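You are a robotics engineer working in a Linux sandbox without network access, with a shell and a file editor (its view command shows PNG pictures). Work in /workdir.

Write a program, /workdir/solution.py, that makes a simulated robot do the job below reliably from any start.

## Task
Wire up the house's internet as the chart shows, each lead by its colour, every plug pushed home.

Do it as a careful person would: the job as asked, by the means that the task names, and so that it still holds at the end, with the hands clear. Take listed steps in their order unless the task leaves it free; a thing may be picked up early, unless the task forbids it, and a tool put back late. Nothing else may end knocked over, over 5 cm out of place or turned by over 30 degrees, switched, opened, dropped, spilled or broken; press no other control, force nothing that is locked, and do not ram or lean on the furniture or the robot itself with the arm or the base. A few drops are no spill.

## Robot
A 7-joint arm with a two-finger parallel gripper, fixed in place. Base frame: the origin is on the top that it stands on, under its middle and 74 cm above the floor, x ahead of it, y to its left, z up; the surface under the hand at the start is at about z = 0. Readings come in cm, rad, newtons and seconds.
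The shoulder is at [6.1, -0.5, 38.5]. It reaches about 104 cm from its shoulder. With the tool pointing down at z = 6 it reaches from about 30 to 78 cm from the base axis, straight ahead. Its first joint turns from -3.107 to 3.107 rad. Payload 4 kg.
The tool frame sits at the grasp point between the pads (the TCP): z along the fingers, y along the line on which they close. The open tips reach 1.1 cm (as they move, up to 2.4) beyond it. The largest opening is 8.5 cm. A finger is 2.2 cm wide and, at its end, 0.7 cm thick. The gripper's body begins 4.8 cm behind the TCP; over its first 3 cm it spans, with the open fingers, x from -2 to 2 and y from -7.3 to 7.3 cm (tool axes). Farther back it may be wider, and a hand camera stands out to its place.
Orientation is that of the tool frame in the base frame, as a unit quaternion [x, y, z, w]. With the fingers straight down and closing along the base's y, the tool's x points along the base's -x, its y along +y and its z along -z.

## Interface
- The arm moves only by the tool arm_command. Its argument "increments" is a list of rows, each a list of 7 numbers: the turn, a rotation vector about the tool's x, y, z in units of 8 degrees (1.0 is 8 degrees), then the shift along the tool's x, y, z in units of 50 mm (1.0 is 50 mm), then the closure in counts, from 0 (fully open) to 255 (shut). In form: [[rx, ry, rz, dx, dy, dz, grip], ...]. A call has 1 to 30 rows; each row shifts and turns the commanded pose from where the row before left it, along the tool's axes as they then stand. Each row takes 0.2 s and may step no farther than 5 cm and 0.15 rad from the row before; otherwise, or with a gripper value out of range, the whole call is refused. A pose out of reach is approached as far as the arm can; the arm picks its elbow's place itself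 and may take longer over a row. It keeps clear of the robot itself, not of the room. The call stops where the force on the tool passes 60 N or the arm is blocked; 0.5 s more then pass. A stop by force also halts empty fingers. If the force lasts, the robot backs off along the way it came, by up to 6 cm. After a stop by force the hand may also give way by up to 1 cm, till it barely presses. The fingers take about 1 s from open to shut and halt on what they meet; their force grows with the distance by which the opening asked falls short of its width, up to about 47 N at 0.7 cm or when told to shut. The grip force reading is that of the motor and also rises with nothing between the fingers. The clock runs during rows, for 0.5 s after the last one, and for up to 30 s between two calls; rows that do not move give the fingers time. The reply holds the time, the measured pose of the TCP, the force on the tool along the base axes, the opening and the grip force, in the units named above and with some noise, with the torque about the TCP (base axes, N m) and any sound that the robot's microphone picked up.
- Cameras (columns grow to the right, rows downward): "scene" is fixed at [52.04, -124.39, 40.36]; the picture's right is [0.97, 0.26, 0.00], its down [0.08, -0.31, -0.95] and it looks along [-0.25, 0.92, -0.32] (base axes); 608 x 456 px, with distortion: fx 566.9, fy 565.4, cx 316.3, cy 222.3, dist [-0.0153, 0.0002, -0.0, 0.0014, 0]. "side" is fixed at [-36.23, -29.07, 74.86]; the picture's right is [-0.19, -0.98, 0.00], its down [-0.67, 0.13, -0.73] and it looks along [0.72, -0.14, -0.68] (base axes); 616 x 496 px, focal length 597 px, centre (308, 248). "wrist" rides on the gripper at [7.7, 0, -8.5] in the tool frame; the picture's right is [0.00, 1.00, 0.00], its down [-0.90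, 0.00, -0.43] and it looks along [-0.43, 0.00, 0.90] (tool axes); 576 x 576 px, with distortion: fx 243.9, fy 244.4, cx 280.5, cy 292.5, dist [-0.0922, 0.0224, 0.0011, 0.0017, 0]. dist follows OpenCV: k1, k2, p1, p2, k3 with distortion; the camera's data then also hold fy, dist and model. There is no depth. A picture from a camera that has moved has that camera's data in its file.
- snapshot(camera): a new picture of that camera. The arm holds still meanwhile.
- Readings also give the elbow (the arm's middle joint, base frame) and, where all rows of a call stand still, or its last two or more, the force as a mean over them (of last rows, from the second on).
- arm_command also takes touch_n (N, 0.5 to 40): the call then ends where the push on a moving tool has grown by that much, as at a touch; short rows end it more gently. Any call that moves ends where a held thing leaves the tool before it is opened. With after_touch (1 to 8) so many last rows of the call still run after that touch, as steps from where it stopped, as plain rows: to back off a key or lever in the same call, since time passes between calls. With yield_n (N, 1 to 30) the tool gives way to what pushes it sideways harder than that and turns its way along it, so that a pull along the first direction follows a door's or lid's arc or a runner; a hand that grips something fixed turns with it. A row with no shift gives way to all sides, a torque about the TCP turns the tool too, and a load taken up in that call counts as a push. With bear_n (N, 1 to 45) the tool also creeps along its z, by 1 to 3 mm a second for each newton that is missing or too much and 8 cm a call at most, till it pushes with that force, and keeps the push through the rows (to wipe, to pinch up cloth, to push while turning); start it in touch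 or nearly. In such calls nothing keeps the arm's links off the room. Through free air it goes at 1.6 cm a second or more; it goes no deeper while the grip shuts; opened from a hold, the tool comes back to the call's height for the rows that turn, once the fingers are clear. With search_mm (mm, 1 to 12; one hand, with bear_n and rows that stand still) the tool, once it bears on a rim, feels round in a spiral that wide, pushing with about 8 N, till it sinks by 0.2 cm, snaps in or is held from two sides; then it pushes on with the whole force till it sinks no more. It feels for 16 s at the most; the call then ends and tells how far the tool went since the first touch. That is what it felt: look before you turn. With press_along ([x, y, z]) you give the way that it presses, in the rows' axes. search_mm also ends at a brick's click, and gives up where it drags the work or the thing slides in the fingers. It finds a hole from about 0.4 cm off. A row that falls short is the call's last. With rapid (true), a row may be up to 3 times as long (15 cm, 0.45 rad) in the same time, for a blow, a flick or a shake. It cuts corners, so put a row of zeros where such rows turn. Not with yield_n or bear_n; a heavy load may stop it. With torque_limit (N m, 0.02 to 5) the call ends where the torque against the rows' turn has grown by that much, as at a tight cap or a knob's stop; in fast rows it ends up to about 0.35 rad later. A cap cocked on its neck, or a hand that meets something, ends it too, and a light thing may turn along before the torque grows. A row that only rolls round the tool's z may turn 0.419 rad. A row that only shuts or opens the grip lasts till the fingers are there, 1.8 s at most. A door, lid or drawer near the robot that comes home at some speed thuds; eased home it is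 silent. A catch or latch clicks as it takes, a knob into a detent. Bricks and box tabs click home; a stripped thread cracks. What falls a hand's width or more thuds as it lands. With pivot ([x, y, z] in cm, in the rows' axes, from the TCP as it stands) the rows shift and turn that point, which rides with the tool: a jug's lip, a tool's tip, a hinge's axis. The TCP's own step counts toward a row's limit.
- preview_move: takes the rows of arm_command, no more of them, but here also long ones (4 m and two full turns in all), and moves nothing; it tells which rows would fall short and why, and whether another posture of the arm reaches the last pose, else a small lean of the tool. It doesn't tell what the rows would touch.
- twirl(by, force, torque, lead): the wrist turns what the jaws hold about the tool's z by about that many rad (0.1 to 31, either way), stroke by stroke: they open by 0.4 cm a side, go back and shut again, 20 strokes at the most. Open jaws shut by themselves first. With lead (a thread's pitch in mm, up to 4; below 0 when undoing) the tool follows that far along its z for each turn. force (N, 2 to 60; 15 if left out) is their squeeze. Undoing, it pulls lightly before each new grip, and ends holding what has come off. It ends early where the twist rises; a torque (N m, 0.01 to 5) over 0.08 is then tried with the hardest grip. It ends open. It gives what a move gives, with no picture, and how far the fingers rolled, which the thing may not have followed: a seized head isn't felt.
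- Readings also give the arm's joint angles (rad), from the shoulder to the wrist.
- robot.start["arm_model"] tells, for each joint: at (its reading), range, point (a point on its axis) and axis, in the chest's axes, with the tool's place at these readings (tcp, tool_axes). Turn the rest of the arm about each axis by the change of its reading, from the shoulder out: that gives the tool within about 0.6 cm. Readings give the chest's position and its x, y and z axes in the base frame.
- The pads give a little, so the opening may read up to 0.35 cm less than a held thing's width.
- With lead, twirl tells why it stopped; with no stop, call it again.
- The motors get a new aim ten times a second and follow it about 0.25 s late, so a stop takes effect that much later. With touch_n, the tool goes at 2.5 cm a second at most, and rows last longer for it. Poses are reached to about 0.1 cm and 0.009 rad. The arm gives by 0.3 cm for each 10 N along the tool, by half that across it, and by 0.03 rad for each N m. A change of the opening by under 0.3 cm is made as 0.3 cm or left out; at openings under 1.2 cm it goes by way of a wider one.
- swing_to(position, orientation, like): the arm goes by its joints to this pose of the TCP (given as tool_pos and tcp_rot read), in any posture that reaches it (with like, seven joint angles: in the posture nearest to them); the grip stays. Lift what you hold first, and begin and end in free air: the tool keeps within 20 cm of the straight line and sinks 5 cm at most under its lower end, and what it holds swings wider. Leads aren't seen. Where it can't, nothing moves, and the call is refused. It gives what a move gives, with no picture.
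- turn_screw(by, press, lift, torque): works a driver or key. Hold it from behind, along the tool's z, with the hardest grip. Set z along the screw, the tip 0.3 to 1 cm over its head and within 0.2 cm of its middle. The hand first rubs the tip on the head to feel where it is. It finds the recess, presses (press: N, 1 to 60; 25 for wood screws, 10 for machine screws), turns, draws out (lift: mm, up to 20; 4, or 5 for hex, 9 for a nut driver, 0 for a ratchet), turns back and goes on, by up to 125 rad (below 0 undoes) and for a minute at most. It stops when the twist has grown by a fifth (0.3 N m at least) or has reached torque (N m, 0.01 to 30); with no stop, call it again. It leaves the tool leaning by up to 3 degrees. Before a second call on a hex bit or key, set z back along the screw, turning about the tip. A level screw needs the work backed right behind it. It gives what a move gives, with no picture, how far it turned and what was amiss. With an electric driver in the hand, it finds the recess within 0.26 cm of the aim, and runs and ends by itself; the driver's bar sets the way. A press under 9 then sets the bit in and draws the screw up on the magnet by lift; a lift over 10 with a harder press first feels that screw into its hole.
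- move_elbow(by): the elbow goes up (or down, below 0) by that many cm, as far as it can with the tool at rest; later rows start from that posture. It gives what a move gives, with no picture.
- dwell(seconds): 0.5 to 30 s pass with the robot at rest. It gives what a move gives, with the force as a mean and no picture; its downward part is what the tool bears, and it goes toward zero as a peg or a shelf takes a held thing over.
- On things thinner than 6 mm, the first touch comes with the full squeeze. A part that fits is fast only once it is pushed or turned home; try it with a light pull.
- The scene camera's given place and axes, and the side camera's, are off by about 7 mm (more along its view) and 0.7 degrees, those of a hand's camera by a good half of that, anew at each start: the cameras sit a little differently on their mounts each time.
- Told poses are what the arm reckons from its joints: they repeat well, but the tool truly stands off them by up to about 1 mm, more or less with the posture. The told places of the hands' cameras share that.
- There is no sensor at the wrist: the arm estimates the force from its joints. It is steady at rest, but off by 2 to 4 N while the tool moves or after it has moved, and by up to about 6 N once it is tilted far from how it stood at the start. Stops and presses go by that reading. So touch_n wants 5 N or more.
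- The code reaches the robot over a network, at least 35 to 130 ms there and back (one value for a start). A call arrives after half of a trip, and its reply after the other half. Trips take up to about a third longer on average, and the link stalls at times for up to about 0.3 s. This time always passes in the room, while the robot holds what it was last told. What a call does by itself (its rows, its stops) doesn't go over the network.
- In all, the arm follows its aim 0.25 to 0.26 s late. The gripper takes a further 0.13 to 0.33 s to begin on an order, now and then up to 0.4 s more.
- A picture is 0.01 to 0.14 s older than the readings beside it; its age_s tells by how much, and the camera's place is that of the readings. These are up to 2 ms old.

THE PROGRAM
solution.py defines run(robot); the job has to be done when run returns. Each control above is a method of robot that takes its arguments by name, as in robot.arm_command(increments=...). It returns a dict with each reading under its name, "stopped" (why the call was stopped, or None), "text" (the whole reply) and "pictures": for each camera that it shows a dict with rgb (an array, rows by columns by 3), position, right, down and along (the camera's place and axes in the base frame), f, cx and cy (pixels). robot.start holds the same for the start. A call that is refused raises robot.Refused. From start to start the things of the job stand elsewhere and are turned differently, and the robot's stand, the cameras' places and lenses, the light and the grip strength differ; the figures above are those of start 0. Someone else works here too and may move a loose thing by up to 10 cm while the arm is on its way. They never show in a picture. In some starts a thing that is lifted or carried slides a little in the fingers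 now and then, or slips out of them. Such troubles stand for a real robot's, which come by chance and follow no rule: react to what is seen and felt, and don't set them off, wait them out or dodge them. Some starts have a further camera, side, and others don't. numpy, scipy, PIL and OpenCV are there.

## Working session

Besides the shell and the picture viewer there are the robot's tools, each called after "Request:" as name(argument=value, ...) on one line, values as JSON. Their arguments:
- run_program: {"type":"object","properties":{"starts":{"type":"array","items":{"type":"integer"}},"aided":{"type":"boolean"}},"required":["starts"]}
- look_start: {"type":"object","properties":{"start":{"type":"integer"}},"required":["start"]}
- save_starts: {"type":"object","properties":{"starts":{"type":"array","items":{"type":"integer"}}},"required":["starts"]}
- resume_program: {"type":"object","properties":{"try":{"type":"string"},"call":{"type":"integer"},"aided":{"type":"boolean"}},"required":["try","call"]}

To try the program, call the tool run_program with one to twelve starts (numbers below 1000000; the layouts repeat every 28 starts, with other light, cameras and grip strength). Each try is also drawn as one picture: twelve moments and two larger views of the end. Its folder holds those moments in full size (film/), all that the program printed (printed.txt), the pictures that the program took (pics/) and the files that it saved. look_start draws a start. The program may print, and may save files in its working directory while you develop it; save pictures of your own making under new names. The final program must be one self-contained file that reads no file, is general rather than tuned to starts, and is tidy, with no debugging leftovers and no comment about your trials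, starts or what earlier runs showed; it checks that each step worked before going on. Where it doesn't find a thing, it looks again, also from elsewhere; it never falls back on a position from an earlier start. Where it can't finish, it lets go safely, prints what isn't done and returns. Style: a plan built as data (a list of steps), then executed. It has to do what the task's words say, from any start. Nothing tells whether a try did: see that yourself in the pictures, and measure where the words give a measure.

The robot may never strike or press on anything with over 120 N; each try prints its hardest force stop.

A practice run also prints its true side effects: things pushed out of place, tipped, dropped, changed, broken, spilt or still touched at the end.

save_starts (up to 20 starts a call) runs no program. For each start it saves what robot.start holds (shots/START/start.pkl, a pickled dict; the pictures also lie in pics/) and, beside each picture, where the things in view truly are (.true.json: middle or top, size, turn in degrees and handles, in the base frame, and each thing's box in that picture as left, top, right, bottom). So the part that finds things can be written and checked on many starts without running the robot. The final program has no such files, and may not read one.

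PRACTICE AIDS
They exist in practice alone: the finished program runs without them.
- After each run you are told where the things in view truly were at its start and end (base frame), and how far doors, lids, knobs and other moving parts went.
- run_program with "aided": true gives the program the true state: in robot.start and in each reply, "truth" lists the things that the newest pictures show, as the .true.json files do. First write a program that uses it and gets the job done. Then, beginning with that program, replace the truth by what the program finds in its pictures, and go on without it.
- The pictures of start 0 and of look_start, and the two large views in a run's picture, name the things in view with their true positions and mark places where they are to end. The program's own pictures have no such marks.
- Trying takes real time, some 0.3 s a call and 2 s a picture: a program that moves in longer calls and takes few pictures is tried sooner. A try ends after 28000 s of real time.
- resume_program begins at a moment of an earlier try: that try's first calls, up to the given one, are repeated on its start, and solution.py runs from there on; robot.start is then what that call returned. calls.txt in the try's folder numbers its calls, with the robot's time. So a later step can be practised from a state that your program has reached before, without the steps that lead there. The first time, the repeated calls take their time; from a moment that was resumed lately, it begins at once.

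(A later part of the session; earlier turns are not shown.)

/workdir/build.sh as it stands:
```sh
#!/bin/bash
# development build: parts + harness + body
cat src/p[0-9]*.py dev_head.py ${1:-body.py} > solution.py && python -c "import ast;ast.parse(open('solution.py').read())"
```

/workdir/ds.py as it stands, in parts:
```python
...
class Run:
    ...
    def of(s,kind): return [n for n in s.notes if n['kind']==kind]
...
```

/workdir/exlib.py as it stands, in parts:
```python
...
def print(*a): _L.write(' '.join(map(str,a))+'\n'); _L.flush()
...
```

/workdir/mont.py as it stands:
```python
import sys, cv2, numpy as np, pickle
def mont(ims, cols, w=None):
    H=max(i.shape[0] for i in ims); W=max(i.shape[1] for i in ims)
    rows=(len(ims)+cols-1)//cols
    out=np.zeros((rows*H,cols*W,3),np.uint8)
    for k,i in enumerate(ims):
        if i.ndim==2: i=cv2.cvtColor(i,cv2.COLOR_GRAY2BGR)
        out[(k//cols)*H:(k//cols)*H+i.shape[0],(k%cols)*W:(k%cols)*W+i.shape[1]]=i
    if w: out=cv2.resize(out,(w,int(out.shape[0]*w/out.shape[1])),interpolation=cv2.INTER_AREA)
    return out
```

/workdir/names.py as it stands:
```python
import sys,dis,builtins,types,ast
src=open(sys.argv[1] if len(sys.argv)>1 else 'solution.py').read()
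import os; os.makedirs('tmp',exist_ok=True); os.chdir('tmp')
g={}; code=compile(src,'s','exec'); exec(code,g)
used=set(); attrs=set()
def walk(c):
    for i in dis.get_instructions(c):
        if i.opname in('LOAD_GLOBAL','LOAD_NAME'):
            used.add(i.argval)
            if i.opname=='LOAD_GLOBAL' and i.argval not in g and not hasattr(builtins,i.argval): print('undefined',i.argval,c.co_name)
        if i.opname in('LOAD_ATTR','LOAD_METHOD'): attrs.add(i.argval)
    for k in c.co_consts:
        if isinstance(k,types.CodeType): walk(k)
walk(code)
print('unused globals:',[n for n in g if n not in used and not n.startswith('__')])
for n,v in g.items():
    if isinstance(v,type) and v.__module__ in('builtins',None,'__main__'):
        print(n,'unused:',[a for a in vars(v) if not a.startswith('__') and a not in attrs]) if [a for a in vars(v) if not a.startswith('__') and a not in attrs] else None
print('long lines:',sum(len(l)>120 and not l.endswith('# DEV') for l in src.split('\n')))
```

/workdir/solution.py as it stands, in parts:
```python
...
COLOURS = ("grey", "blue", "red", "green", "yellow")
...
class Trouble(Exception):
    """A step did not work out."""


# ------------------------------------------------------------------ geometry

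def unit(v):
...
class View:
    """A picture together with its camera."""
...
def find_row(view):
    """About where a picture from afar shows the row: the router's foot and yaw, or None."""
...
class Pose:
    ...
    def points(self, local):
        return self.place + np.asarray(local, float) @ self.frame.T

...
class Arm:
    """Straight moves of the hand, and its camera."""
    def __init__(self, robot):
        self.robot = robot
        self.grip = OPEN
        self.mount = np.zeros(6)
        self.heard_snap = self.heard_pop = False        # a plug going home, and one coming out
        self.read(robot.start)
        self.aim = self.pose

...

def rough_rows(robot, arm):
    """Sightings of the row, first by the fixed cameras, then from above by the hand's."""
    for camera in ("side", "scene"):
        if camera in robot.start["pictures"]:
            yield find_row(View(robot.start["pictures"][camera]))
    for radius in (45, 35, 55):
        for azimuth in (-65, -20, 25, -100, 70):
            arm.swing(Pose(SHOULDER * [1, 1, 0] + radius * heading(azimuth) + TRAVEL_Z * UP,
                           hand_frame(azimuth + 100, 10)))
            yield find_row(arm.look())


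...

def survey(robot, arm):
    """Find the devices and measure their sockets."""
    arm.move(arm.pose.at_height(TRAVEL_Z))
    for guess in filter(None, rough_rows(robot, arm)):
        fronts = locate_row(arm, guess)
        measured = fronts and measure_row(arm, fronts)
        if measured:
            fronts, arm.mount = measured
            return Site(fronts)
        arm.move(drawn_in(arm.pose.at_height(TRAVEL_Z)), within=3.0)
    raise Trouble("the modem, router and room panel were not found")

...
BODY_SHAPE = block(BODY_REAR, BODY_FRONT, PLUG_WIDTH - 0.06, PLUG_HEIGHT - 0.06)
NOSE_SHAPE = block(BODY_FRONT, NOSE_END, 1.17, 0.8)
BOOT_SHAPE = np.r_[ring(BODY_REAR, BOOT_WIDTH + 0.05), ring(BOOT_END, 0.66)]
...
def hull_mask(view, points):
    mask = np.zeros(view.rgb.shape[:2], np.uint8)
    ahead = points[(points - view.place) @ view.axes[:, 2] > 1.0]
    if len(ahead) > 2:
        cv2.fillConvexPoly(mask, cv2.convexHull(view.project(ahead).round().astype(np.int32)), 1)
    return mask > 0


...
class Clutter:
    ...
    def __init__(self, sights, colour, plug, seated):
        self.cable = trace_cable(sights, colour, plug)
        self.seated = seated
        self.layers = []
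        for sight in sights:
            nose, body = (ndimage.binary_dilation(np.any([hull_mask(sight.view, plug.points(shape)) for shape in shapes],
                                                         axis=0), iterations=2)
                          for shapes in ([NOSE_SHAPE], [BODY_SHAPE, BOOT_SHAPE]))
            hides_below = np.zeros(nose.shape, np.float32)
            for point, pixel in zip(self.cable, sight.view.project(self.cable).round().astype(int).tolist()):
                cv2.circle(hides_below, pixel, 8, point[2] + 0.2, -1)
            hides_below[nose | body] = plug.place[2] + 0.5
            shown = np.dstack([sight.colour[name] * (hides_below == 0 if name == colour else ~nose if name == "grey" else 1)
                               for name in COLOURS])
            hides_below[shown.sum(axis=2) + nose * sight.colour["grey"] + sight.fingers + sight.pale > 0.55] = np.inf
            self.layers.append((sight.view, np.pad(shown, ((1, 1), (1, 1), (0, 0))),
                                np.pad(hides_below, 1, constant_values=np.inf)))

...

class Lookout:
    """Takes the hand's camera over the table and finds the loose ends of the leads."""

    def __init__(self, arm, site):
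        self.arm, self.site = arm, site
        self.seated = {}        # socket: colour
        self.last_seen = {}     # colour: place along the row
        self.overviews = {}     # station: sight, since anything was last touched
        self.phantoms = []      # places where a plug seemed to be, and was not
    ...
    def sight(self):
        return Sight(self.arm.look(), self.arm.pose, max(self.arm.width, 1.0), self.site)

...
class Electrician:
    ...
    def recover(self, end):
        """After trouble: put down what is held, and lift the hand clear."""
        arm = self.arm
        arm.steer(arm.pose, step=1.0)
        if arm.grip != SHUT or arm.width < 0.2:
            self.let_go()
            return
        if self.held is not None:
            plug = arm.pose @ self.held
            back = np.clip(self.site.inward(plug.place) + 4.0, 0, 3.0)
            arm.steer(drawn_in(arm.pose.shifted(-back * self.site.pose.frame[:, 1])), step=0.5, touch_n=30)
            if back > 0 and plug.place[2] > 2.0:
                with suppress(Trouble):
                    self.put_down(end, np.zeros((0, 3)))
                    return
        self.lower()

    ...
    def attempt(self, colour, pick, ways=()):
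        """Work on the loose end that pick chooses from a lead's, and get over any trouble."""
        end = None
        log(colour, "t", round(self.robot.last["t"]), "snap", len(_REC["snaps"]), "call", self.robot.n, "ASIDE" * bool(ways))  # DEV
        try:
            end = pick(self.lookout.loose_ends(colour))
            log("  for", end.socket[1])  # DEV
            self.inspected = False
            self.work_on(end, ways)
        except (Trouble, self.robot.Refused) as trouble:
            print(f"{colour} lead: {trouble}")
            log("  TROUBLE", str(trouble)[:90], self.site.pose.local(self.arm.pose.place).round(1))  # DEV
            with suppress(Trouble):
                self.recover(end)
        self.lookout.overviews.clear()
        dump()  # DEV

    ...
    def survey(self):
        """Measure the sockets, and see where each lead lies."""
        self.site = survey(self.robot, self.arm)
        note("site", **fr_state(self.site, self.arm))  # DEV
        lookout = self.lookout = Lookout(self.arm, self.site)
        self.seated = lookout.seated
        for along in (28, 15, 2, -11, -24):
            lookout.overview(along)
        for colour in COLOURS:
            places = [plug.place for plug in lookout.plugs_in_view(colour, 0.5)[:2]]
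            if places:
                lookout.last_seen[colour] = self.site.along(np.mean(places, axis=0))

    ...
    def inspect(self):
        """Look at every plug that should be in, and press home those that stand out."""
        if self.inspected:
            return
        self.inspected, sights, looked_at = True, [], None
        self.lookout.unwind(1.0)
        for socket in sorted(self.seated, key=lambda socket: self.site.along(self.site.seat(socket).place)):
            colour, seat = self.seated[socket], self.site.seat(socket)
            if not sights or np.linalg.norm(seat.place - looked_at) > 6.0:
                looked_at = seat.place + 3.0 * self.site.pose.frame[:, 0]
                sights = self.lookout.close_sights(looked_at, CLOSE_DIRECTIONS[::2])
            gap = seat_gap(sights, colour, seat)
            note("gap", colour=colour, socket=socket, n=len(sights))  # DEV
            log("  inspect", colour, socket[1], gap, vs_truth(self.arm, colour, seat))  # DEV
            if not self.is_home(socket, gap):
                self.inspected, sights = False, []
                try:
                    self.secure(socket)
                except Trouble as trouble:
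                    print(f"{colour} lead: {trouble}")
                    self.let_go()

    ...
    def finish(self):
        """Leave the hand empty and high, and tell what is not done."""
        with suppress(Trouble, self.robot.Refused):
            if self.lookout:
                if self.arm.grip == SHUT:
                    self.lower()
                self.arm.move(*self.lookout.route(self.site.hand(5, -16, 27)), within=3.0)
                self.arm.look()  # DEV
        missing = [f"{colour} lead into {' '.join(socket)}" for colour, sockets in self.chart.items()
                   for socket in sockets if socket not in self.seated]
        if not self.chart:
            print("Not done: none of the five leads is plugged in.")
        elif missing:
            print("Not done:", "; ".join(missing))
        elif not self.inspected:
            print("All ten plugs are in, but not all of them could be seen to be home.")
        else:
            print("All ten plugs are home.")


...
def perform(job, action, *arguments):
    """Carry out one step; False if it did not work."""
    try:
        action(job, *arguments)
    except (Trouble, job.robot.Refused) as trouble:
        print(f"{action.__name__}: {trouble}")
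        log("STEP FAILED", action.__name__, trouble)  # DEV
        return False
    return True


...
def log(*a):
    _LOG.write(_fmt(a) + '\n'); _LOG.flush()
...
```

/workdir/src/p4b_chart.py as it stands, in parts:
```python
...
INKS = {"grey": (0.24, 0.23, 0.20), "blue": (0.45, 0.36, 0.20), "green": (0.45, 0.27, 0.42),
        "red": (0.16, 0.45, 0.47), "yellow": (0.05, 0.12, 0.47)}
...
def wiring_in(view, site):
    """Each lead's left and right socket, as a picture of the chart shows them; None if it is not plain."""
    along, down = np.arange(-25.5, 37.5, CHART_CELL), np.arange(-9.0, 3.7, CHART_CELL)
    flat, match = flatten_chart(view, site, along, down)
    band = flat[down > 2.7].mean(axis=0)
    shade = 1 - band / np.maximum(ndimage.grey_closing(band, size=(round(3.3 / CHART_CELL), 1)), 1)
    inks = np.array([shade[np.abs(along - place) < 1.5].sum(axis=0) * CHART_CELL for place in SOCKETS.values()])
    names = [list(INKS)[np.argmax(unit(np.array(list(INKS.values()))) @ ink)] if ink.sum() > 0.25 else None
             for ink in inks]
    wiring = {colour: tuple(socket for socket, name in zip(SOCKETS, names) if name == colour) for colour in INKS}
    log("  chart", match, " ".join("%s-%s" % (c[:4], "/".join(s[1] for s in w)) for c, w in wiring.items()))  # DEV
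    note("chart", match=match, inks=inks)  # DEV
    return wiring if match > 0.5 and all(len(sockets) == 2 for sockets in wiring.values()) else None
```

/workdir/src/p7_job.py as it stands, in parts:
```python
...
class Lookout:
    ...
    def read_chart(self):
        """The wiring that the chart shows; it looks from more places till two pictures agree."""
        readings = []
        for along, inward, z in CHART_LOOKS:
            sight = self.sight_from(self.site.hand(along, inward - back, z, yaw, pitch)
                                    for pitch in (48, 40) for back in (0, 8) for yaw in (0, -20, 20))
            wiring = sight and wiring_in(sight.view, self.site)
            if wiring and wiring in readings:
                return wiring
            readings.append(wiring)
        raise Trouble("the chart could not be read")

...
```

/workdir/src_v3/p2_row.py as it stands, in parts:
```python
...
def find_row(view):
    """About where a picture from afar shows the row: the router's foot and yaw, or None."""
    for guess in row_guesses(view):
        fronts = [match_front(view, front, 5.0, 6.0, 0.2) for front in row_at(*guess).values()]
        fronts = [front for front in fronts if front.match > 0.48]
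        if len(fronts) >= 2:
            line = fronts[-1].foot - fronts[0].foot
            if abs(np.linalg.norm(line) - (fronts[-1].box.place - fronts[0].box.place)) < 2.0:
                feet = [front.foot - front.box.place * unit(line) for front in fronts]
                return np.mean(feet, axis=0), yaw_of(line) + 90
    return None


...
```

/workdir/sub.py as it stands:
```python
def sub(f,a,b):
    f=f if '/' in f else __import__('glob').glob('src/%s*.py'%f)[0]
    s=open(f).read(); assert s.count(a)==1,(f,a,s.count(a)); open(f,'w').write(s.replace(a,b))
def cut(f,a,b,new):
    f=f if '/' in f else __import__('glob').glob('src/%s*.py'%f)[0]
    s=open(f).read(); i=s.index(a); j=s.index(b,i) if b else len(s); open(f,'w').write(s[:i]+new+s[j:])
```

View /workdir/tmp/a.png

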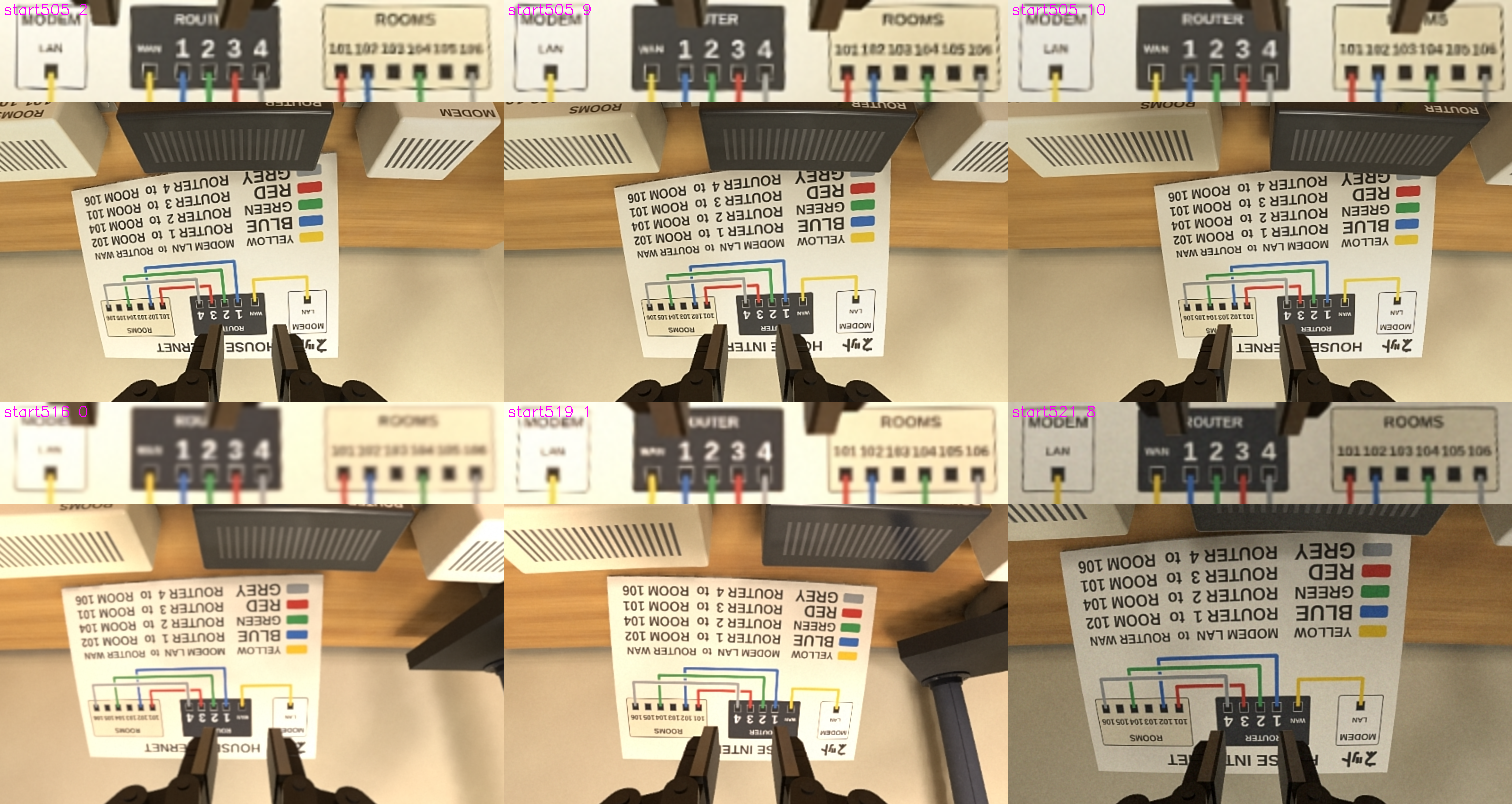

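```bash
cd /workdir && cat > /tmp/e7.py <<'EOF'
from sub import *
cut('p4b','    names = [list','    wiring = {','''    printed = np.array(list(INKS.values()))
    inks *= 2 * printed.sum(axis=0) / np.maximum(inks.sum(axis=0), 0.1)
    names = [list(INKS)[np.argmin(np.linalg.norm(printed - ink, axis=1))] if ink.sum() > 0.3 else None for ink in inks]
''')
sub('p4b','match > 0.5','match > 0.4')
sub('p7','for pitch in (48, 40) for back','for pitch in (54, 45) for back')
EOF
PYTHONPATH=. python /tmp/e7.py; cat > t_a.py <<'EOF'
from ds import *
P=np.array(list(INKS.values())+[(0,0,0)]); good=[4,4,1,2,3,0,3,1,5,2,5,0]; out=[]
for d in sorted(glob.glob('runs/029_*')):
    for k,c in enumerate(Run(d).of('chart')):
        I=c['inks']*2*P.sum(0)/c['inks'].sum(0); D=np.linalg.norm(I[:,None]-P,axis=2); own=D[range(12),good].copy(); D[range(12),good]=9
        out.append(((own/D.min(1)).max().round(2),d[9:],k,I.sum(1)[[5,11]].min().round(2),I.sum(1)[[8,10]].max().round(2)))
print(*sorted(out)[-6:],sep='\n'); print(sorted(o[3] for o in out)[:4],sorted(o[4] for o in out)[-3:])
EOF
python t_a.py
```

```text
(np.float64(0.51), 'start523', 5, np.float64(0.53), np.float64(0.04))
(np.float64(0.52), 'start509', 1, np.float64(0.64), np.float64(0.03))
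(np.float64(0.64), 'start516', 5, np.float64(0.63), np.float64(0.03))
(np.float64(0.73), 'start519', 5, np.float64(0.59), np.float64(0.03))
(np.float64(0.81), 'start519', 4, np.float64(0.65), np.float64(0.03))
(np.float64(2.78), 'start523', 7, np.float64(0.33), np.float64(0.01))
[np.float64(0.33), np.float64(0.49), np.float64(0.53), np.float64(0.53)] [np.float64(0.09), np.float64(0.09), np.float64(0.13)]
```

```bash
cd /workdir && cat > final.sh <<'EOF'
#!/bin/bash
# final build: the parts without the development lines
cat src/p[0-9]*.py | grep -v '# DEV$' > solution.py && python names.py solution.py && python -m pyflakes solution.py 2>/dev/null
grep -n -w -e log -e note -e trace -e dump -e Spy -e _REC -e vs_truth -e truth -e open solution.py | grep -v -e 'np\.log' -e 'log(red'
awk 'length>120{print FILENAME": "FNR": "$0}' solution.py
EOF
chmod +x final.sh; ./final.sh; grep -n -B3 -A3 "# DEV" src/p9_plan.py | head -0
```

```text
unused globals: ['run']
long lines: 3
1164:        """About how many cables are in the way of the open fingers."""
solution.py: 1137:             nose, body = (ndimage.binary_dilation(np.any([hull_mask(sight.view, plug.points(shape)) for shape in shapes],
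solution.py: 1144:             shown = np.dstack([sight.colour[name] * (hides_below == 0 if name == colour else ~nose if name == "grey" else 1)
solution.py: 1768:             self.attempt(name, lambda ends: min(ends.values(), key=lambda end: np.linalg.norm(end.plug.place - plug.place)),
```

```bash
cd /workdir && cat > /tmp/e8.py <<'EOF'
from sub import *
sub('p6','''            nose, body = (ndimage.binary_dilation(np.any([hull_mask(sight.view, plug.points(shape)) for shape in shapes],
                                                         axis=0), iterations=2)
                          for shapes in ([NOSE_SHAPE], [BODY_SHAPE, BOOT_SHAPE]))
''','''            nose, body, boot = (ndimage.binary_dilation(hull_mask(sight.view, plug.points(shape)), iterations=2)
                                for shape in (NOSE_SHAPE, BODY_SHAPE, BOOT_SHAPE))
''')
sub('p6','hides_below[nose | body] =','hides_below[nose | body | boot] =')
sub('p6','''            shown = np.dstack([sight.colour[name] * (hides_below == 0 if name == colour else ~nose if name == "grey" else 1)
                               for name in COLOURS])
''','''            foreign = {"grey": ~nose, colour: hides_below == 0}
            shown = np.dstack([sight.colour[name] * foreign.get(name, 1) for name in COLOURS])
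''')
sub('p8','''            self.attempt(name, lambda ends: min(ends.values(), key=lambda end: np.linalg.norm(end.plug.place - plug.place)),
''','''            self.attempt(name, lambda ends: nearest_end(ends, plug.place),
''')
sub('p7','''class Lookout:''','''def nearest_end(ends, place):
    return min(ends.values(), key=lambda end: np.linalg.norm(end.plug.place - place))


class Lookout:''')
sub('p8','''        self.robot = robot
        self.arm = Arm(robot)
''','''        self.robot = robot  # DEV
        self.arm = Arm(robot)
        self.setbacks = (Trouble, robot.Refused, *MISREADINGS)
''')
sub('p1','''    """A step did not work out."""
''','''    """A step did not work out."""


MISREADINGS = (ValueError, IndexError, cv2.error)       # what a picture that shows too little may raise
''')
sub('p8','except (Trouble, self.robot.Refused) as trouble:','except self.setbacks as trouble:')
sub('p8','''            with suppress(Trouble):
                self.recover(end)''','''            import traceback; isinstance(trouble, MISREADINGS) and log("FATAL?", traceback.format_exc())  # DEV
            with suppress(*self.setbacks):
                self.recover(end)''')
sub('p8','with suppress(Trouble, self.robot.Refused):','with suppress(*self.setbacks):')
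sub('p8','''                except Trouble as trouble:
                    print(f"{colour} lead: {trouble}")''','''                except self.setbacks as trouble:
                    print(f"{colour} lead: {trouble}")''')
sub('p8','survey(self.robot, self.arm)','survey(self.arm)')
sub('p4_','def survey(robot, arm):','def survey(arm):')
sub('p4_','rough_rows(robot, arm)):','rough_rows(arm)):')
sub('p4_','def rough_rows(robot, arm):','def rough_rows(arm):')
sub('p4_','''        if camera in robot.start["pictures"]:
            yield find_row(View(robot.start["pictures"][camera]))''','''        if camera in arm.robot.start["pictures"]:
            yield find_row(View(arm.robot.start["pictures"][camera]))''')
sub('p9','except (Trouble, job.robot.Refused) as trouble:','except job.setbacks as trouble:')
sub('p9','''action.__name__, trouble)  # DEV''','''action.__name__, repr(trouble))  # DEV''')
EOF
PYTHONPATH=. python /tmp/e8.py; ./final.sh; grep -n "self.robot\|job.robot" solution.py; ./build.sh; python names.py
```

```text
unused globals: ['run']
long lines: 0
1166:        """About how many cables are in the way of the open fingers."""
457:        self.robot = robot
500:            self.read(self.robot.arm_command(increments=rows[first:first + 30], **options))
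525:        return "would fall short" not in self.robot.preview_move(increments=rows[:30])
528:        model = self.robot.start["arm_model"]
533:        return pose.shifted(self.robot.start["chest position"])
538:        self.read(self.robot.swing_to(position=goal.place.tolist(), like=like.tolist(),
555:        self.read(self.robot.arm_command(increments=[[0, 0, 0, 0, 0, 0, grip]]))
558:        picture = self.robot.snapshot(camera="wrist")["pictures"]["wrist"]
unused globals: ['run', '_tm']
long lines: 7
```

Request:
run_program(starts=[560,561,563,564,565,568,569,570,574,576,579,587], aided=true)

```text
start 560: the program ran to its end; ended at 863 s after 685 calls; force stops 0; side effects: none; picture: runs/030_start560/film.png
truly, at the start (base frame, cm): yellow lead middle [18.8, -32.9, 0.4]; yellow plug middle [24.4, -21.6, 0.7], turned -43.0 degrees; yellow plug middle [30.0, -27.3, 0.7], turned -45.0 degrees; blue lead middle [41.8, -57.8, 0.4]; blue plug middle [41.3, -45.6, 0.7], turned -12.0 degrees; blue plug middle [49.2, -47.3, 0.7], turned -12.0 degrees; green lead middle [13.0, -29.9, 0.5]; green plug middle [20.3, -19.6, 0.7], turned -54.0 degrees; green plug middle [25.0, -26.1, 0.7], turned -53.0 degrees; red lead middle [45.7, -69.9, 0.4]; red plug middle [47.8, -57.5, 0.7], turned -28.0 degrees; red plug middle [54.9, -61.3, 0.7], turned -28.0 degrees; grey lead middle [28.3, -40.7, 0.4]; grey plug middle [34.8, -29.9, 0.7], turned -50.0 degrees; grey plug middle [40.0, -36.0, 0.7], turned -50.0 degrees; wiring chart middle [61.5, -17.1, 13.3], turned -52.0 degrees
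truly, at the end (base frame, cm): yellow lead middle [18.3, -25.3, 1.8]; yellow plug middle [22.1, -12.6, 3.4], turned -45.0 degrees; yellow plug middle [30.9, -21.4, 3.4], turned -45.0 degrees; blue lead middle [34.5, -39.8, 1.6]; blue plug middle [33.9, -24.4, 3.4], turned -46.0 degrees; blue plug middle [50.4, -40.9, 3.4], turned -45.0 degrees; green lead middle [38.6, -43.2, 2.4]; green plug middle [36.2, -26.7, 3.4], turned -45.0 degrees; green plug middle [55.0, -45.5, 3.4], turned -46.0 degrees; red lead middle [35.2, -42.2, 1.8]; red plug middle [38.6, -29.1, 3.4], turned -45.0 degrees; red plug middle [48.1, -38.5, 3.4], turned -46.0 degrees; grey lead middle [43.2, -47.8, 1.8]; grey plug middle [40.9, -31.4, 3.4], turned -43.0 degrees; grey plug middle [59.7, -50.2, 3.4], turned -47.0 degrees; wiring chart middle [61.5, -17.1, 13.3], turned -52.0 degrees
All ten plugs are home.

start 561: the program ran to its end; ended at 841 s after 697 calls; force stops 0; side effects: none; picture: runs/030_start561/film.png
truly, at the start (base frame, cm): yellow lead middle [22.9, -35.5, 0.5]; yellow plug middle [25.9, -23.5, 0.8], turned -32.0 degrees; yellow plug middle [33.7, -28.1, 0.7], turned -40.0 degrees; blue lead middle [41.3, -60.5, 0.6]; blue plug middle [45.7, -48.2, 0.7], turned -37.0 degrees; blue plug middle [51.3, -53.7, 0.8], turned -35.0 degrees; green lead middle [16.5, -30.9, 0.5]; green plug middle [16.0, -17.9, 0.7], turned -14.0 degrees; green plug middle [23.5, -21.0, 0.7], turned -15.0 degrees; red lead middle [46.1, -69.0, 0.6]; red plug middle [55.0, -60.0, 0.7], turned -61.0 degrees; red plug middle [58.1, -66.4, 0.7], turned -58.0 degrees; grey lead middle [30.9, -49.7, 0.4]; grey plug middle [36.7, -38.5, 0.7], turned -46.0 degrees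; grey plug middle [42.2, -44.2, 0.7], turned -46.0 degrees; wiring chart middle [60.6, -16.0, 13.3], turned -36.0 degrees
truly, at the end (base frame, cm): yellow lead middle [27.9, -30.5, 2.8]; yellow plug middle [25.6, -16.1, 3.4], turned -45.0 degrees; yellow plug middle [34.5, -25.0, 3.4], turned -44.0 degrees; blue lead middle [38.4, -43.7, 1.4]; blue plug middle [37.5, -28.0, 3.4], turned -43.0 degrees; blue plug middle [53.9, -44.4, 3.4], turned -46.0 degrees; green lead middle [41.1, -45.0, 2.5]; green plug middle [39.8, -30.3, 3.4], turned -45.0 degrees; green plug middle [58.5, -49.1, 3.4], turned -46.0 degrees; red lead middle [38.5, -45.4, 1.7]; red plug middle [42.1, -32.6, 3.4], turned -44.0 degrees; red plug middle [51.6, -42.1, 3.4], turned -45.0 degrees; grey lead middle [46.7, -51.3, 1.8]; grey plug middle [44.5, -34.9, 3.4], turned -44.0 degrees; grey plug middle [63.2, -53.7, 3.4], turned -47.0 degrees; wiring chart middle [60.6, -16.0, 13.3], turned -36.0 degrees
green lead: the arm met resistance on its way
green lead: the fingers closed on nothing
green lead: the fingers closed on nothing
green lead: the arm met resistance on its way
All ten plugs are home.

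start 563: the program ran to its end; ended at 1751 s after 1396 calls; force stops 0; side effects: none; picture: runs/030_start563/film.png
truly, at the start (base frame, cm): yellow lead middle [6.3, -48.4, 0.4]; yellow plug middle [20.2, -48.0, 0.7], turned -102.0 degrees; yellow plug middle [14.7, -56.9, 0.8], turned -108.0 degrees; blue lead middle [34.8, -61.9, 0.4]; blue plug middle [44.4, -53.7, 0.7], turned -68.0 degrees; blue plug middle [47.4, -61.2, 0.7], turned -68.0 degrees; green lead middle [11.4, -39.9, 0.4]; green plug middle [12.9, -27.4, 0.7], turned -25.0 degrees; green plug middle [20.2, -30.9, 0.7], turned -25.0 degrees; red lead middle [48.4, -75.6, 0.4]; red plug middle [55.9, -65.4, 0.7], turned -55.0 degrees; red plug middle [60.5, -72.0, 0.7], turned -55.0 degrees; grey lead middle [23.6, -55.7, 0.4]; grey plug middle [32.8, -47.0, 0.7], turned -64.0 degrees; grey plug middle [36.0, -54.3, 0.7], turned -66.0 degrees
truly, at the end (base frame, cm): yellow lead middle [17.9, -39.0, 2.3]; yellow plug middle [22.1, -26.7, 3.4], turned -45.0 degrees; yellow plug middle [30.9, -35.6, 3.4], turned -45.0 degrees; blue lead middle [34.7, -54.3, 1.7]; blue plug middle [33.9, -38.6, 3.4], turned -43.0 degrees; blue plug middle [50.3, -55.0, 3.4], turned -47.0 degrees; green lead middle [38.5, -57.4, 2.5]; green plug middle [36.3, -40.9, 3.4], turned -43.0 degrees; green plug middle [55.0, -59.6, 3.4], turned -47.0 degrees; red lead middle [33.5, -52.3, 2.3]; red plug middle [38.5, -43.2, 3.4], turned -45.0 degrees; red plug middle [48.0, -52.7, 3.4], turned -46.0 degrees; grey lead middle [32.9, -42.5, 3.6]; grey plug middle [40.9, -45.6, 3.3], turned -43.0 degrees; grey plug middle [28.4, -29.4, 1.3], turned 60.0 degrees
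blue lead: the plug slipped out of the fingers
grey lead: the plug does not go in
grey lead: the fingers closed on nothing
grey lead: the plug has not stayed in its socket
grey lead: the plug lies out of the hand's reach
grey lead: the arm met resistance on its way
grey lead: the arm met resistance on its way
grey lead: the plug lies out of the hand's reach
grey lead: the plug lies out of the hand's reach
grey lead: the plug lies out of the hand's reach
grey lead: the plug lies out of the hand's reach
grey lead: the plug lies out of the hand's reach
Not done: grey lead into rooms 106

start 564: the program ran to its end; ended at 818 s after 622 calls; force stops 0; side effects: none; picture: runs/030_start564/film.png
truly, at the start (base frame, cm): yellow lead middle [45.7, -27.8, 0.5]; yellow plug middle [42.6, -15.7, 0.7], turned -2.0 degrees; yellow plug middle [49.3, -15.9, 0.7], turned 1.0 degrees; blue lead middle [61.3, -25.9, 0.4]; blue plug middle [59.2, -13.3, 0.7], turned -10.0 degrees; blue plug middle [67.1, -14.9, 0.7], turned -7.0 degrees; green lead middle [26.7, -27.3, 0.4]; green plug middle [21.1, -16.0, 0.7], turned 8.0 degrees; green plug middle [29.0, -14.9, 0.7], turned 8.0 degrees; red lead middle [69.2, -38.4, 0.1]; red plug middle [66.7, -26.1, 0.7], turned -10.0 degrees; red plug middle [77.3, -27.7, 0.7], turned -22.0 degrees; grey lead middle [48.3, -25.2, 0.4]; grey plug middle [46.3, -11.9, 0.7], turned -9.0 degrees; grey plug middle [55.1, -15.2, 0.7], turned -11.0 degrees; wiring chart middle [37.8, 11.9, 13.3], turned 5.0 degrees
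truly, at the end (base frame, cm): yellow lead middle [30.0, -16.7, 7.2]; yellow plug middle [24.5, -8.3, 3.4], turned 0.0 degrees; yellow plug middle [37.0, -8.3, 3.4], turned 0.0 degrees; blue lead middle [53.1, -18.8, 1.6]; blue plug middle [41.2, -8.3, 3.4], turned 0.0 degrees; blue plug middle [64.5, -8.3, 3.4], turned -1.0 degrees; green lead middle [57.8, -18.3, 2.4]; green plug middle [44.5, -8.3, 3.4], turned 0.0 degrees; green plug middle [71.1, -8.3, 3.4], turned -1.0 degrees; red lead middle [54.5, -19.9, 1.7]; red plug middle [47.8, -8.3, 3.4], turned 0.0 degrees; red plug middle [61.2, -8.3, 3.4], turned -1.0 degrees; grey lead middle [64.2, -18.2, 1.9]; grey plug middle [51.1, -8.3, 3.4], turned 1.0 degrees; grey plug middle [77.7, -8.3, 3.4], turned -1.0 degrees; wiring chart middle [37.8, 11.9, 13.3], turned 5.0 degrees
All ten plugs are home.

start 565: the program ran to its end; ended at 997 s after 769 calls; force stops 0; side effects: none; picture: runs/030_start565/film.png
truly, at the start (base frame, cm): yellow lead middle [26.0, -45.6, 0.5]; yellow plug middle [31.4, -34.2, 0.7], turned -44.0 degrees; yellow plug middle [37.2, -39.8, 0.7], turned -44.0 degrees; blue lead middle [36.7, -57.4, 0.4]; blue plug middle [45.4, -48.2, 0.7], turned -62.0 degrees; blue plug middle [49.1, -55.3, 0.7], turned -62.0 degrees; green lead middle [3.7, -32.1, 0.4]; green plug middle [13.8, -24.7, 0.7], turned -72.0 degrees; green plug middle [16.3, -32.3, 0.7], turned -72.0 degrees; red lead middle [45.5, -69.2, 0.4]; red plug middle [53.6, -59.6, 0.7], turned -59.0 degrees; red plug middle [57.8, -66.4, 0.7], turned -59.0 degrees; grey lead middle [27.1, -48.1, 0.4]; grey plug middle [33.5, -37.3, 0.7], turned -49.0 degrees; grey plug middle [38.7, -43.3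, 0.7], turned -49.0 degrees; wiring chart middle [62.8, -26.8, 13.3], turned -39.0 degrees
truly, at the end (base frame, cm): yellow lead middle [18.3, -32.4, 1.8]; yellow plug middle [22.1, -19.6, 3.4], turned -45.0 degrees; yellow plug middle [30.9, -28.5, 3.4], turned -45.0 degrees; blue lead middle [34.8, -47.2, 1.7]; blue plug middle [33.9, -31.5, 3.4], turned -45.0 degrees; blue plug middle [50.4, -48.0, 3.4], turned -45.0 degrees; green lead middle [38.6, -50.3, 2.4]; green plug middle [36.3, -33.8, 3.4], turned -45.0 degrees; green plug middle [55.1, -52.6, 3.4], turned -46.0 degrees; red lead middle [35.0, -49.0, 1.8]; red plug middle [38.6, -36.1, 3.4], turned -45.0 degrees; red plug middle [48.1, -45.6, 3.4], turned -45.0 degrees; grey lead middle [43.2, -54.8, 1.8]; grey plug middle [40.9, -38.5, 3.4], turned -45.0 degrees; grey plug middle [59.7, -57.3, 3.4], turned -46.0 degrees; wiring chart middle [62.8, -26.8, 13.3], turned -39.0 degrees
red lead: the fingers closed on nothing
grey lead: the plug does not go in
All ten plugs are home.

start 568: the program ran to its end; ended at 825 s after 653 calls; force stops 0; side effects: none; picture: runs/030_start568/film.png
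truly, at the start (base frame, cm): yellow lead middle [11.6, -42.0, 0.4]; yellow plug middle [18.0, -31.1, 0.7], turned -48.0 degrees; yellow plug middle [23.3, -37.1, 0.7], turned -49.0 degrees; blue lead middle [19.7, -55.5, 0.4]; blue plug middle [29.0, -45.1, 0.7], turned -60.0 degrees; blue plug middle [32.7, -59.1, 0.7], turned -85.0 degrees; green lead middle [-3.9, -27.4, 0.4]; green plug middle [5.6, -19.2, 0.7], turned -67.0 degrees; green plug middle [8.6, -26.6, 0.7], turned -68.0 degrees; red lead middle [36.7, -74.5, 0.4]; red plug middle [43.2, -63.7, 0.7], turned -50.0 degrees; red plug middle [48.4, -69.8, 0.7], turned -50.0 degrees; grey lead middle [18.5, -51.9, 0.5]; grey plug middle [24.9, -41.3, 0.7], turned -49.0 degrees; grey plug middle [30.3, -47.0, 0.7], turned -50.0 degrees
truly, at the end (base frame, cm): yellow lead middle [11.3, -32.4, 1.8]; yellow plug middle [15.0, -19.6, 3.4], turned -45.0 degrees; yellow plug middle [23.9, -28.5, 3.4], turned -44.0 degrees; blue lead middle [27.6, -47.1, 1.7]; blue plug middle [26.8, -31.5, 3.4], turned -45.0 degrees; blue plug middle [43.3, -48.0, 3.4], turned -45.0 degrees; green lead middle [31.5, -50.3, 2.4]; green plug middle [29.2, -33.8, 3.4], turned -45.0 degrees; green plug middle [48.0, -52.6, 3.4], turned -46.0 degrees; red lead middle [28.0, -49.1, 1.8]; red plug middle [31.5, -36.1, 3.4], turned -44.0 degrees; red plug middle [41.0, -45.6, 3.4], turned -45.0 degrees; grey lead middle [36.2, -54.8, 1.7]; grey plug middle [33.9, -38.5, 3.4], turned -45.0 degrees; grey plug middle [52.6, -57.3, 3.4], turned -46.0 degrees; wiring chart middle [54.0, -22.2, 13.3], turned -51.0 degrees
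All ten plugs are home.

start 569: the program ran to its end; ended at 970 s after 716 calls; force stops 0; side effects: none; picture: runs/030_start569/film.png
truly, at the start (base frame, cm): yellow lead middle [39.7, -24.7, 0.4]; yellow plug middle [36.6, -12.5, 0.7], turned -4.0 degrees; yellow plug middle [44.6, -13.1, 0.7], turned -3.0 degrees; blue lead middle [55.1, -26.2, 0.4]; blue plug middle [55.3, -14.0, 0.7], turned -18.0 degrees; blue plug middle [61.4, -15.5, 0.7], turned -15.0 degrees; green lead middle [25.5, -18.5, 0.4]; green plug middle [23.6, -6.0, 0.7], turned -10.0 degrees; green plug middle [31.5, -7.4, 0.7], turned -10.0 degrees; red lead middle [75.4, -22.6, 0.4]; red plug middle [70.9, -10.8, 0.7], turned 3.0 degrees; red plug middle [78.9, -10.4, 0.7], turned 3.0 degrees; grey lead middle [42.8, -22.8, 0.5]; grey plug middle [41.3, -10.2, 0.7], turned -12.0 degrees; grey plug middle [49.0, -12.1, 0.7], turned -10.0 degrees; wiring chart middle [35.3, 18.9, 13.3], turned -7.0 degrees
truly, at the end (base frame, cm): yellow lead middle [23.6, -14.0, 4.2]; yellow plug middle [19.5, -3.3, 3.5], turned 0.0 degrees; yellow plug middle [32.0, -3.3, 3.4], turned -2.0 degrees; blue lead middle [47.9, -13.8, 1.7]; blue plug middle [36.2, -3.3, 3.4], turned 1.0 degrees; blue plug middle [59.5, -3.3, 3.4], turned -1.0 degrees; green lead middle [53.2, -13.3, 2.4]; green plug middle [39.6, -3.3, 3.5], turned 2.0 degrees; green plug middle [66.1, -3.3, 3.4], turned -1.0 degrees; red lead middle [49.6, -14.9, 1.7]; red plug middle [42.8, -3.3, 3.4], turned 0.0 degrees; red plug middle [56.3, -3.3, 3.4], turned 0.0 degrees; grey lead middle [57.5, -12.3, 2.6]; grey plug middle [46.1, -3.3, 3.4], turned 0.0 degrees; grey plug middle [72.7, -3.3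, 3.4], turned -2.0 degrees; wiring chart middle [35.3, 18.9, 13.3], turned -7.0 degrees
All ten plugs are home.

start 570: the program ran to its end; ended at 919 s after 755 calls; force stops 0; side effects: none; picture: runs/030_start570/film.png
truly, at the start (base frame, cm): yellow lead middle [18.6, -47.5, 0.5]; yellow plug middle [20.6, -34.7, 0.7], turned -27.0 degrees; yellow plug middle [26.7, -38.8, 0.8], turned -21.0 degrees; blue lead middle [30.2, -65.3, 0.4]; blue plug middle [37.5, -55.0, 0.7], turned -54.0 degrees; blue plug middle [42.2, -61.5, 0.7], turned -54.0 degrees; green lead middle [11.3, -35.5, 0.4]; green plug middle [13.1, -23.1, 0.7], turned -27.0 degrees; green plug middle [20.2, -26.7, 0.7], turned -27.0 degrees; red lead middle [47.4, -75.1, 0.4]; red plug middle [51.4, -63.2, 0.7], turned -37.0 degrees; red plug middle [57.8, -68.0, 0.7], turned -37.0 degrees; grey lead middle [24.2, -55.2, 0.5]; grey plug middle [29.8, -44.8, 0.7], turned -51.0 degrees; grey plug middle [35.3, -48.6, 0.7], turned -41.0 degrees; wiring chart middle [47.7, -23.6, 13.3], turned -47.0 degrees
truly, at the end (base frame, cm): yellow lead middle [15.0, -36.1, 1.8]; yellow plug middle [18.6, -23.2, 3.4], turned -45.0 degrees; yellow plug middle [27.4, -32.0, 3.4], turned -45.0 degrees; blue lead middle [31.2, -50.7, 1.6]; blue plug middle [30.4, -35.0, 3.4], turned -44.0 degrees; blue plug middle [46.9, -51.5, 3.4], turned -45.0 degrees; green lead middle [35.1, -53.8, 2.4]; green plug middle [32.7, -37.3, 3.4], turned -45.0 degrees; green plug middle [51.5, -56.1, 3.4], turned -46.0 degrees; red lead middle [31.7, -52.9, 1.8]; red plug middle [35.0, -39.7, 3.4], turned -43.0 degrees; red plug middle [44.5, -49.1, 3.4], turned -45.0 degrees; grey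 lead middle [39.5, -58.1, 1.8]; grey plug middle [37.4, -42.0, 3.4], turned -44.0 degrees; grey plug middle [56.2, -60.8, 3.4], turned -47.0 degrees; wiring chart middle [47.7, -23.6, 13.3], turned -47.0 degrees
red lead: the plug slipped out of the fingers
All ten plugs are home.

start 574: the program ran to its end; ended at 1015 s after 808 calls; force stops 0; side effects: none; picture: runs/030_start574/film.png
truly, at the start (base frame, cm): yellow lead middle [19.8, -46.1, 0.6]; yellow plug middle [24.9, -34.6, 0.7], turned -43.0 degrees; yellow plug middle [30.9, -39.9, 0.7], turned -42.0 degrees; blue lead middle [19.3, -58.3, 0.4]; blue plug middle [26.1, -47.6, 0.7], turned -50.0 degrees; blue plug middle [31.1, -53.8, 0.7], turned -51.0 degrees; green lead middle [5.8, -32.2, 0.4]; green plug middle [8.0, -19.8, 0.7], turned -29.0 degrees; green plug middle [15.0, -23.7, 0.7], turned -29.0 degrees; red lead middle [39.0, -68.3, 0.4]; red plug middle [47.0, -58.5, 0.7], turned -58.0 degrees; red plug middle [51.3, -65.3, 0.7], turned -58.0 degrees; grey lead middle [22.8, -48.5, 0.5]; grey plug middle [28.3, -37.3, 0.7], turned -44.0 degrees; grey plug middle [34.1, -42.8, 0.7], turned -44.0 degrees
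truly, at the end (base frame, cm): yellow lead middle [10.5, -31.2, 1.7]; yellow plug middle [15.0, -19.7, 3.3], turned -45.0 degrees; yellow plug middle [23.9, -28.5, 3.4], turned -46.0 degrees; blue lead middle [27.6, -47.0, 1.6]; blue plug middle [26.8, -31.5, 3.4], turned -45.0 degrees; blue plug middle [43.3, -47.9, 3.4], turned -46.0 degrees; green lead middle [31.6, -50.3, 2.4]; green plug middle [29.2, -33.8, 3.4], turned -45.0 degrees; green plug middle [48.0, -52.6, 3.4], turned -46.0 degrees; red lead middle [28.1, -49.2, 1.7]; red plug middle [31.5, -36.1, 3.4], turned -45.0 degrees; red plug middle [41.0, -45.6, 3.4], turned -45.0 degrees; grey lead middle [36.2, -54.8, 1.8]; grey plug middle [33.9, -38.5, 3.4], turned -44.0 degrees; grey plug middle [52.6, -57.3, 3.4], turned -46.0 degrees; wiring chart middle [45.9, -15.4, 13.3], turned -47.0 degrees
yellow lead: the plug does not go in
All ten plugs are home.

start 576: the program ran to its end; ended at 803 s after 671 calls; force stops 0; side effects: none; picture: runs/030_start576/film.png
truly, at the start (base frame, cm): yellow lead middle [13.7, -46.6, 0.4]; yellow plug middle [16.7, -34.4, 0.7], turned -33.0 degrees; yellow plug middle [23.5, -38.6, 0.7], turned -32.0 degrees; blue lead middle [24.4, -59.7, 0.5]; blue plug middle [31.6, -48.7, 0.7], turned -50.0 degrees; blue plug middle [35.7, -55.7, 0.7], turned -46.0 degrees; green lead middle [0.4, -46.1, 0.2]; green plug middle [8.5, -36.6, 0.7], turned -59.0 degrees; green plug middle [12.9, -43.5, 0.7], turned -60.0 degrees; red lead middle [32.8, -76.0, 0.3]; red plug middle [35.1, -63.6, 0.7], turned -29.0 degrees; red plug middle [42.1, -67.5, 0.7], turned -29.0 degrees; grey lead middle [22.3, -55.9, 0.4]; grey plug middle [28.6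, -45.0, 0.7], turned -49.0 degrees; grey plug middle [33.9, -51.0, 0.7], turned -49.0 degrees
truly, at the end (base frame, cm): yellow lead middle [14.8, -35.9, 1.8]; yellow plug middle [18.6, -23.2, 3.4], turned -45.0 degrees; yellow plug middle [27.4, -32.0, 3.4], turned -45.0 degrees; blue lead middle [31.2, -50.7, 1.8]; blue plug middle [30.4, -35.0, 3.4], turned -44.0 degrees; blue plug middle [46.9, -51.5, 3.4], turned -45.0 degrees; green lead middle [35.1, -53.8, 2.4]; green plug middle [32.7, -37.3, 3.4], turned -45.0 degrees; green plug middle [51.5, -56.1, 3.4], turned -45.0 degrees; red lead middle [31.3, -52.3, 1.7]; red plug middle [35.0, -39.6, 3.4], turned -45.0 degrees; red plug middle [44.5, -49.1, 3.4], turned -45.0 degrees; grey lead middle [39.8, -58.4, 1.9]; grey plug middle [37.4, -42.0, 3.4], turned -45.0 degrees; grey plug middle [56.2, -60.8, 3.4], turned -46.0 degrees; wiring chart middle [50.3, -20.4, 13.3], turned -52.0 degrees
All ten plugs are home.

start 579: the program ran to its end; ended at 977 s after 798 calls; force stops 0; side effects: none; picture: runs/030_start579/film.png
truly, at the start (base frame, cm): yellow lead middle [7.6, -39.5, 0.5]; yellow plug middle [17.4, -32.6, 0.7], turned -77.0 degrees; yellow plug middle [20.7, -39.4, 0.7], turned -73.0 degrees; blue lead middle [32.9, -64.5, 0.4]; blue plug middle [36.5, -52.4, 0.7], turned -35.0 degrees; blue plug middle [43.0, -57.0, 0.7], turned -35.0 degrees; green lead middle [4.2, -32.0, 0.5]; green plug middle [10.3, -20.8, 0.7], turned -44.0 degrees; green plug middle [13.6, -25.3, 0.7], turned -33.0 degrees; red lead middle [38.6, -74.3, 0.4]; red plug middle [37.2, -61.8, 0.7], turned -11.0 degrees; red plug middle [45.0, -63.4, 0.7], turned -12.0 degrees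; grey lead middle [26.9, -53.4, 0.4]; grey plug middle [27.7, -40.9, 0.7], turned -22.0 degrees; grey plug middle [35.1, -43.9, 0.7], turned -22.0 degrees; wiring chart middle [45.8, -17.1, 13.3], turned -39.0 degrees
truly, at the end (base frame, cm): yellow lead middle [14.2, -35.1, 1.7]; yellow plug middle [18.6, -23.2, 3.4], turned -45.0 degrees; yellow plug middle [27.4, -32.0, 3.4], turned -45.0 degrees; blue lead middle [31.1, -50.6, 1.6]; blue plug middle [30.3, -35.0, 3.4], turned -45.0 degrees; blue plug middle [46.8, -51.5, 3.4], turned -46.0 degrees; green lead middle [35.1, -53.8, 2.4]; green plug middle [32.7, -37.3, 3.4], turned -45.0 degrees; green plug middle [51.5, -56.1, 3.4], turned -46.0 degrees; red lead middle [31.6, -52.7, 1.7]; red plug middle [35.1, -39.7, 3.4], turned -44.0 degrees; red plug middle [44.6, -49.2, 3.4], turned -45.0 degrees; grey lead middle [39.7, -58.4, 1.8]; grey plug middle [37.4, -42.0, 3.4], turned -44.0 degrees; grey plug middle [56.1, -60.8, 3.4], turned -47.0 degrees; wiring chart middle [45.8, -17.1, 13.3], turned -39.0 degrees
red lead: the fingers closed on more than the plug
red lead: the plug does not go in
All ten plugs are home.

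start 587: the program ran to its end; ended at 908 s after 738 calls; force stops 0; side effects: none; picture: runs/030_start587/film.png
truly, at the start (base frame, cm): yellow lead middle [9.8, -48.6, 0.5]; yellow plug middle [15.3, -37.4, 0.7], turned -45.0 degrees; yellow plug middle [21.3, -43.0, 0.7], turned -48.0 degrees; blue lead middle [27.5, -62.2, 0.6]; blue plug middle [37.1, -53.8, 0.7], turned -74.0 degrees; blue plug middle [39.4, -61.5, 0.7], turned -74.0 degrees; green lead middle [5.1, -44.7, 0.4]; green plug middle [12.6, -34.5, 0.7], turned -55.0 degrees; green plug middle [17.2, -41.1, 0.7], turned -54.0 degrees; red lead middle [26.4, -76.0, 0.3]; red plug middle [31.2, -64.3, 0.7], turned -41.0 degrees; red plug middle [37.3, -69.6, 0.7], turned -41.0 degrees; grey lead middle [15.9, -56.1, 0.4]; grey plug middle [24.1, -46.2, 0.7], turned -57.0 degrees; grey plug middle [27.9, -53.2, 0.7], turned -59.0 degrees; wiring chart middle [42.3, -20.3, 13.3], turned -44.0 degrees
truly, at the end (base frame, cm): yellow lead middle [11.3, -39.5, 1.8]; yellow plug middle [15.0, -26.7, 3.4], turned -45.0 degrees; yellow plug middle [23.9, -35.5, 3.4], turned -45.0 degrees; blue lead middle [28.2, -54.6, 1.7]; blue plug middle [26.8, -38.5, 3.4], turned -44.0 degrees; blue plug middle [43.3, -55.0, 3.4], turned -46.0 degrees; green lead middle [31.5, -57.3, 2.5]; green plug middle [29.2, -40.9, 3.4], turned -45.0 degrees; green plug middle [47.9, -59.7, 3.4], turned -47.0 degrees; red lead middle [28.1, -56.2, 1.8]; red plug middle [31.5, -43.2, 3.4], turned -44.0 degrees; red plug middle [41.0, -52.7, 3.4], turned -45.0 degrees; grey lead middle [36.2, -62.0, 1.9]; grey plug middle [33.8, -45.6, 3.4], turned -44.0 degrees; grey plug middle [52.6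, -64.3, 3.4], turned -46.0 degrees; wiring chart middle [42.3, -20.3, 13.3], turned -44.0 degrees
grey lead: the fingers met something on their way down
All ten plugs are home.
```

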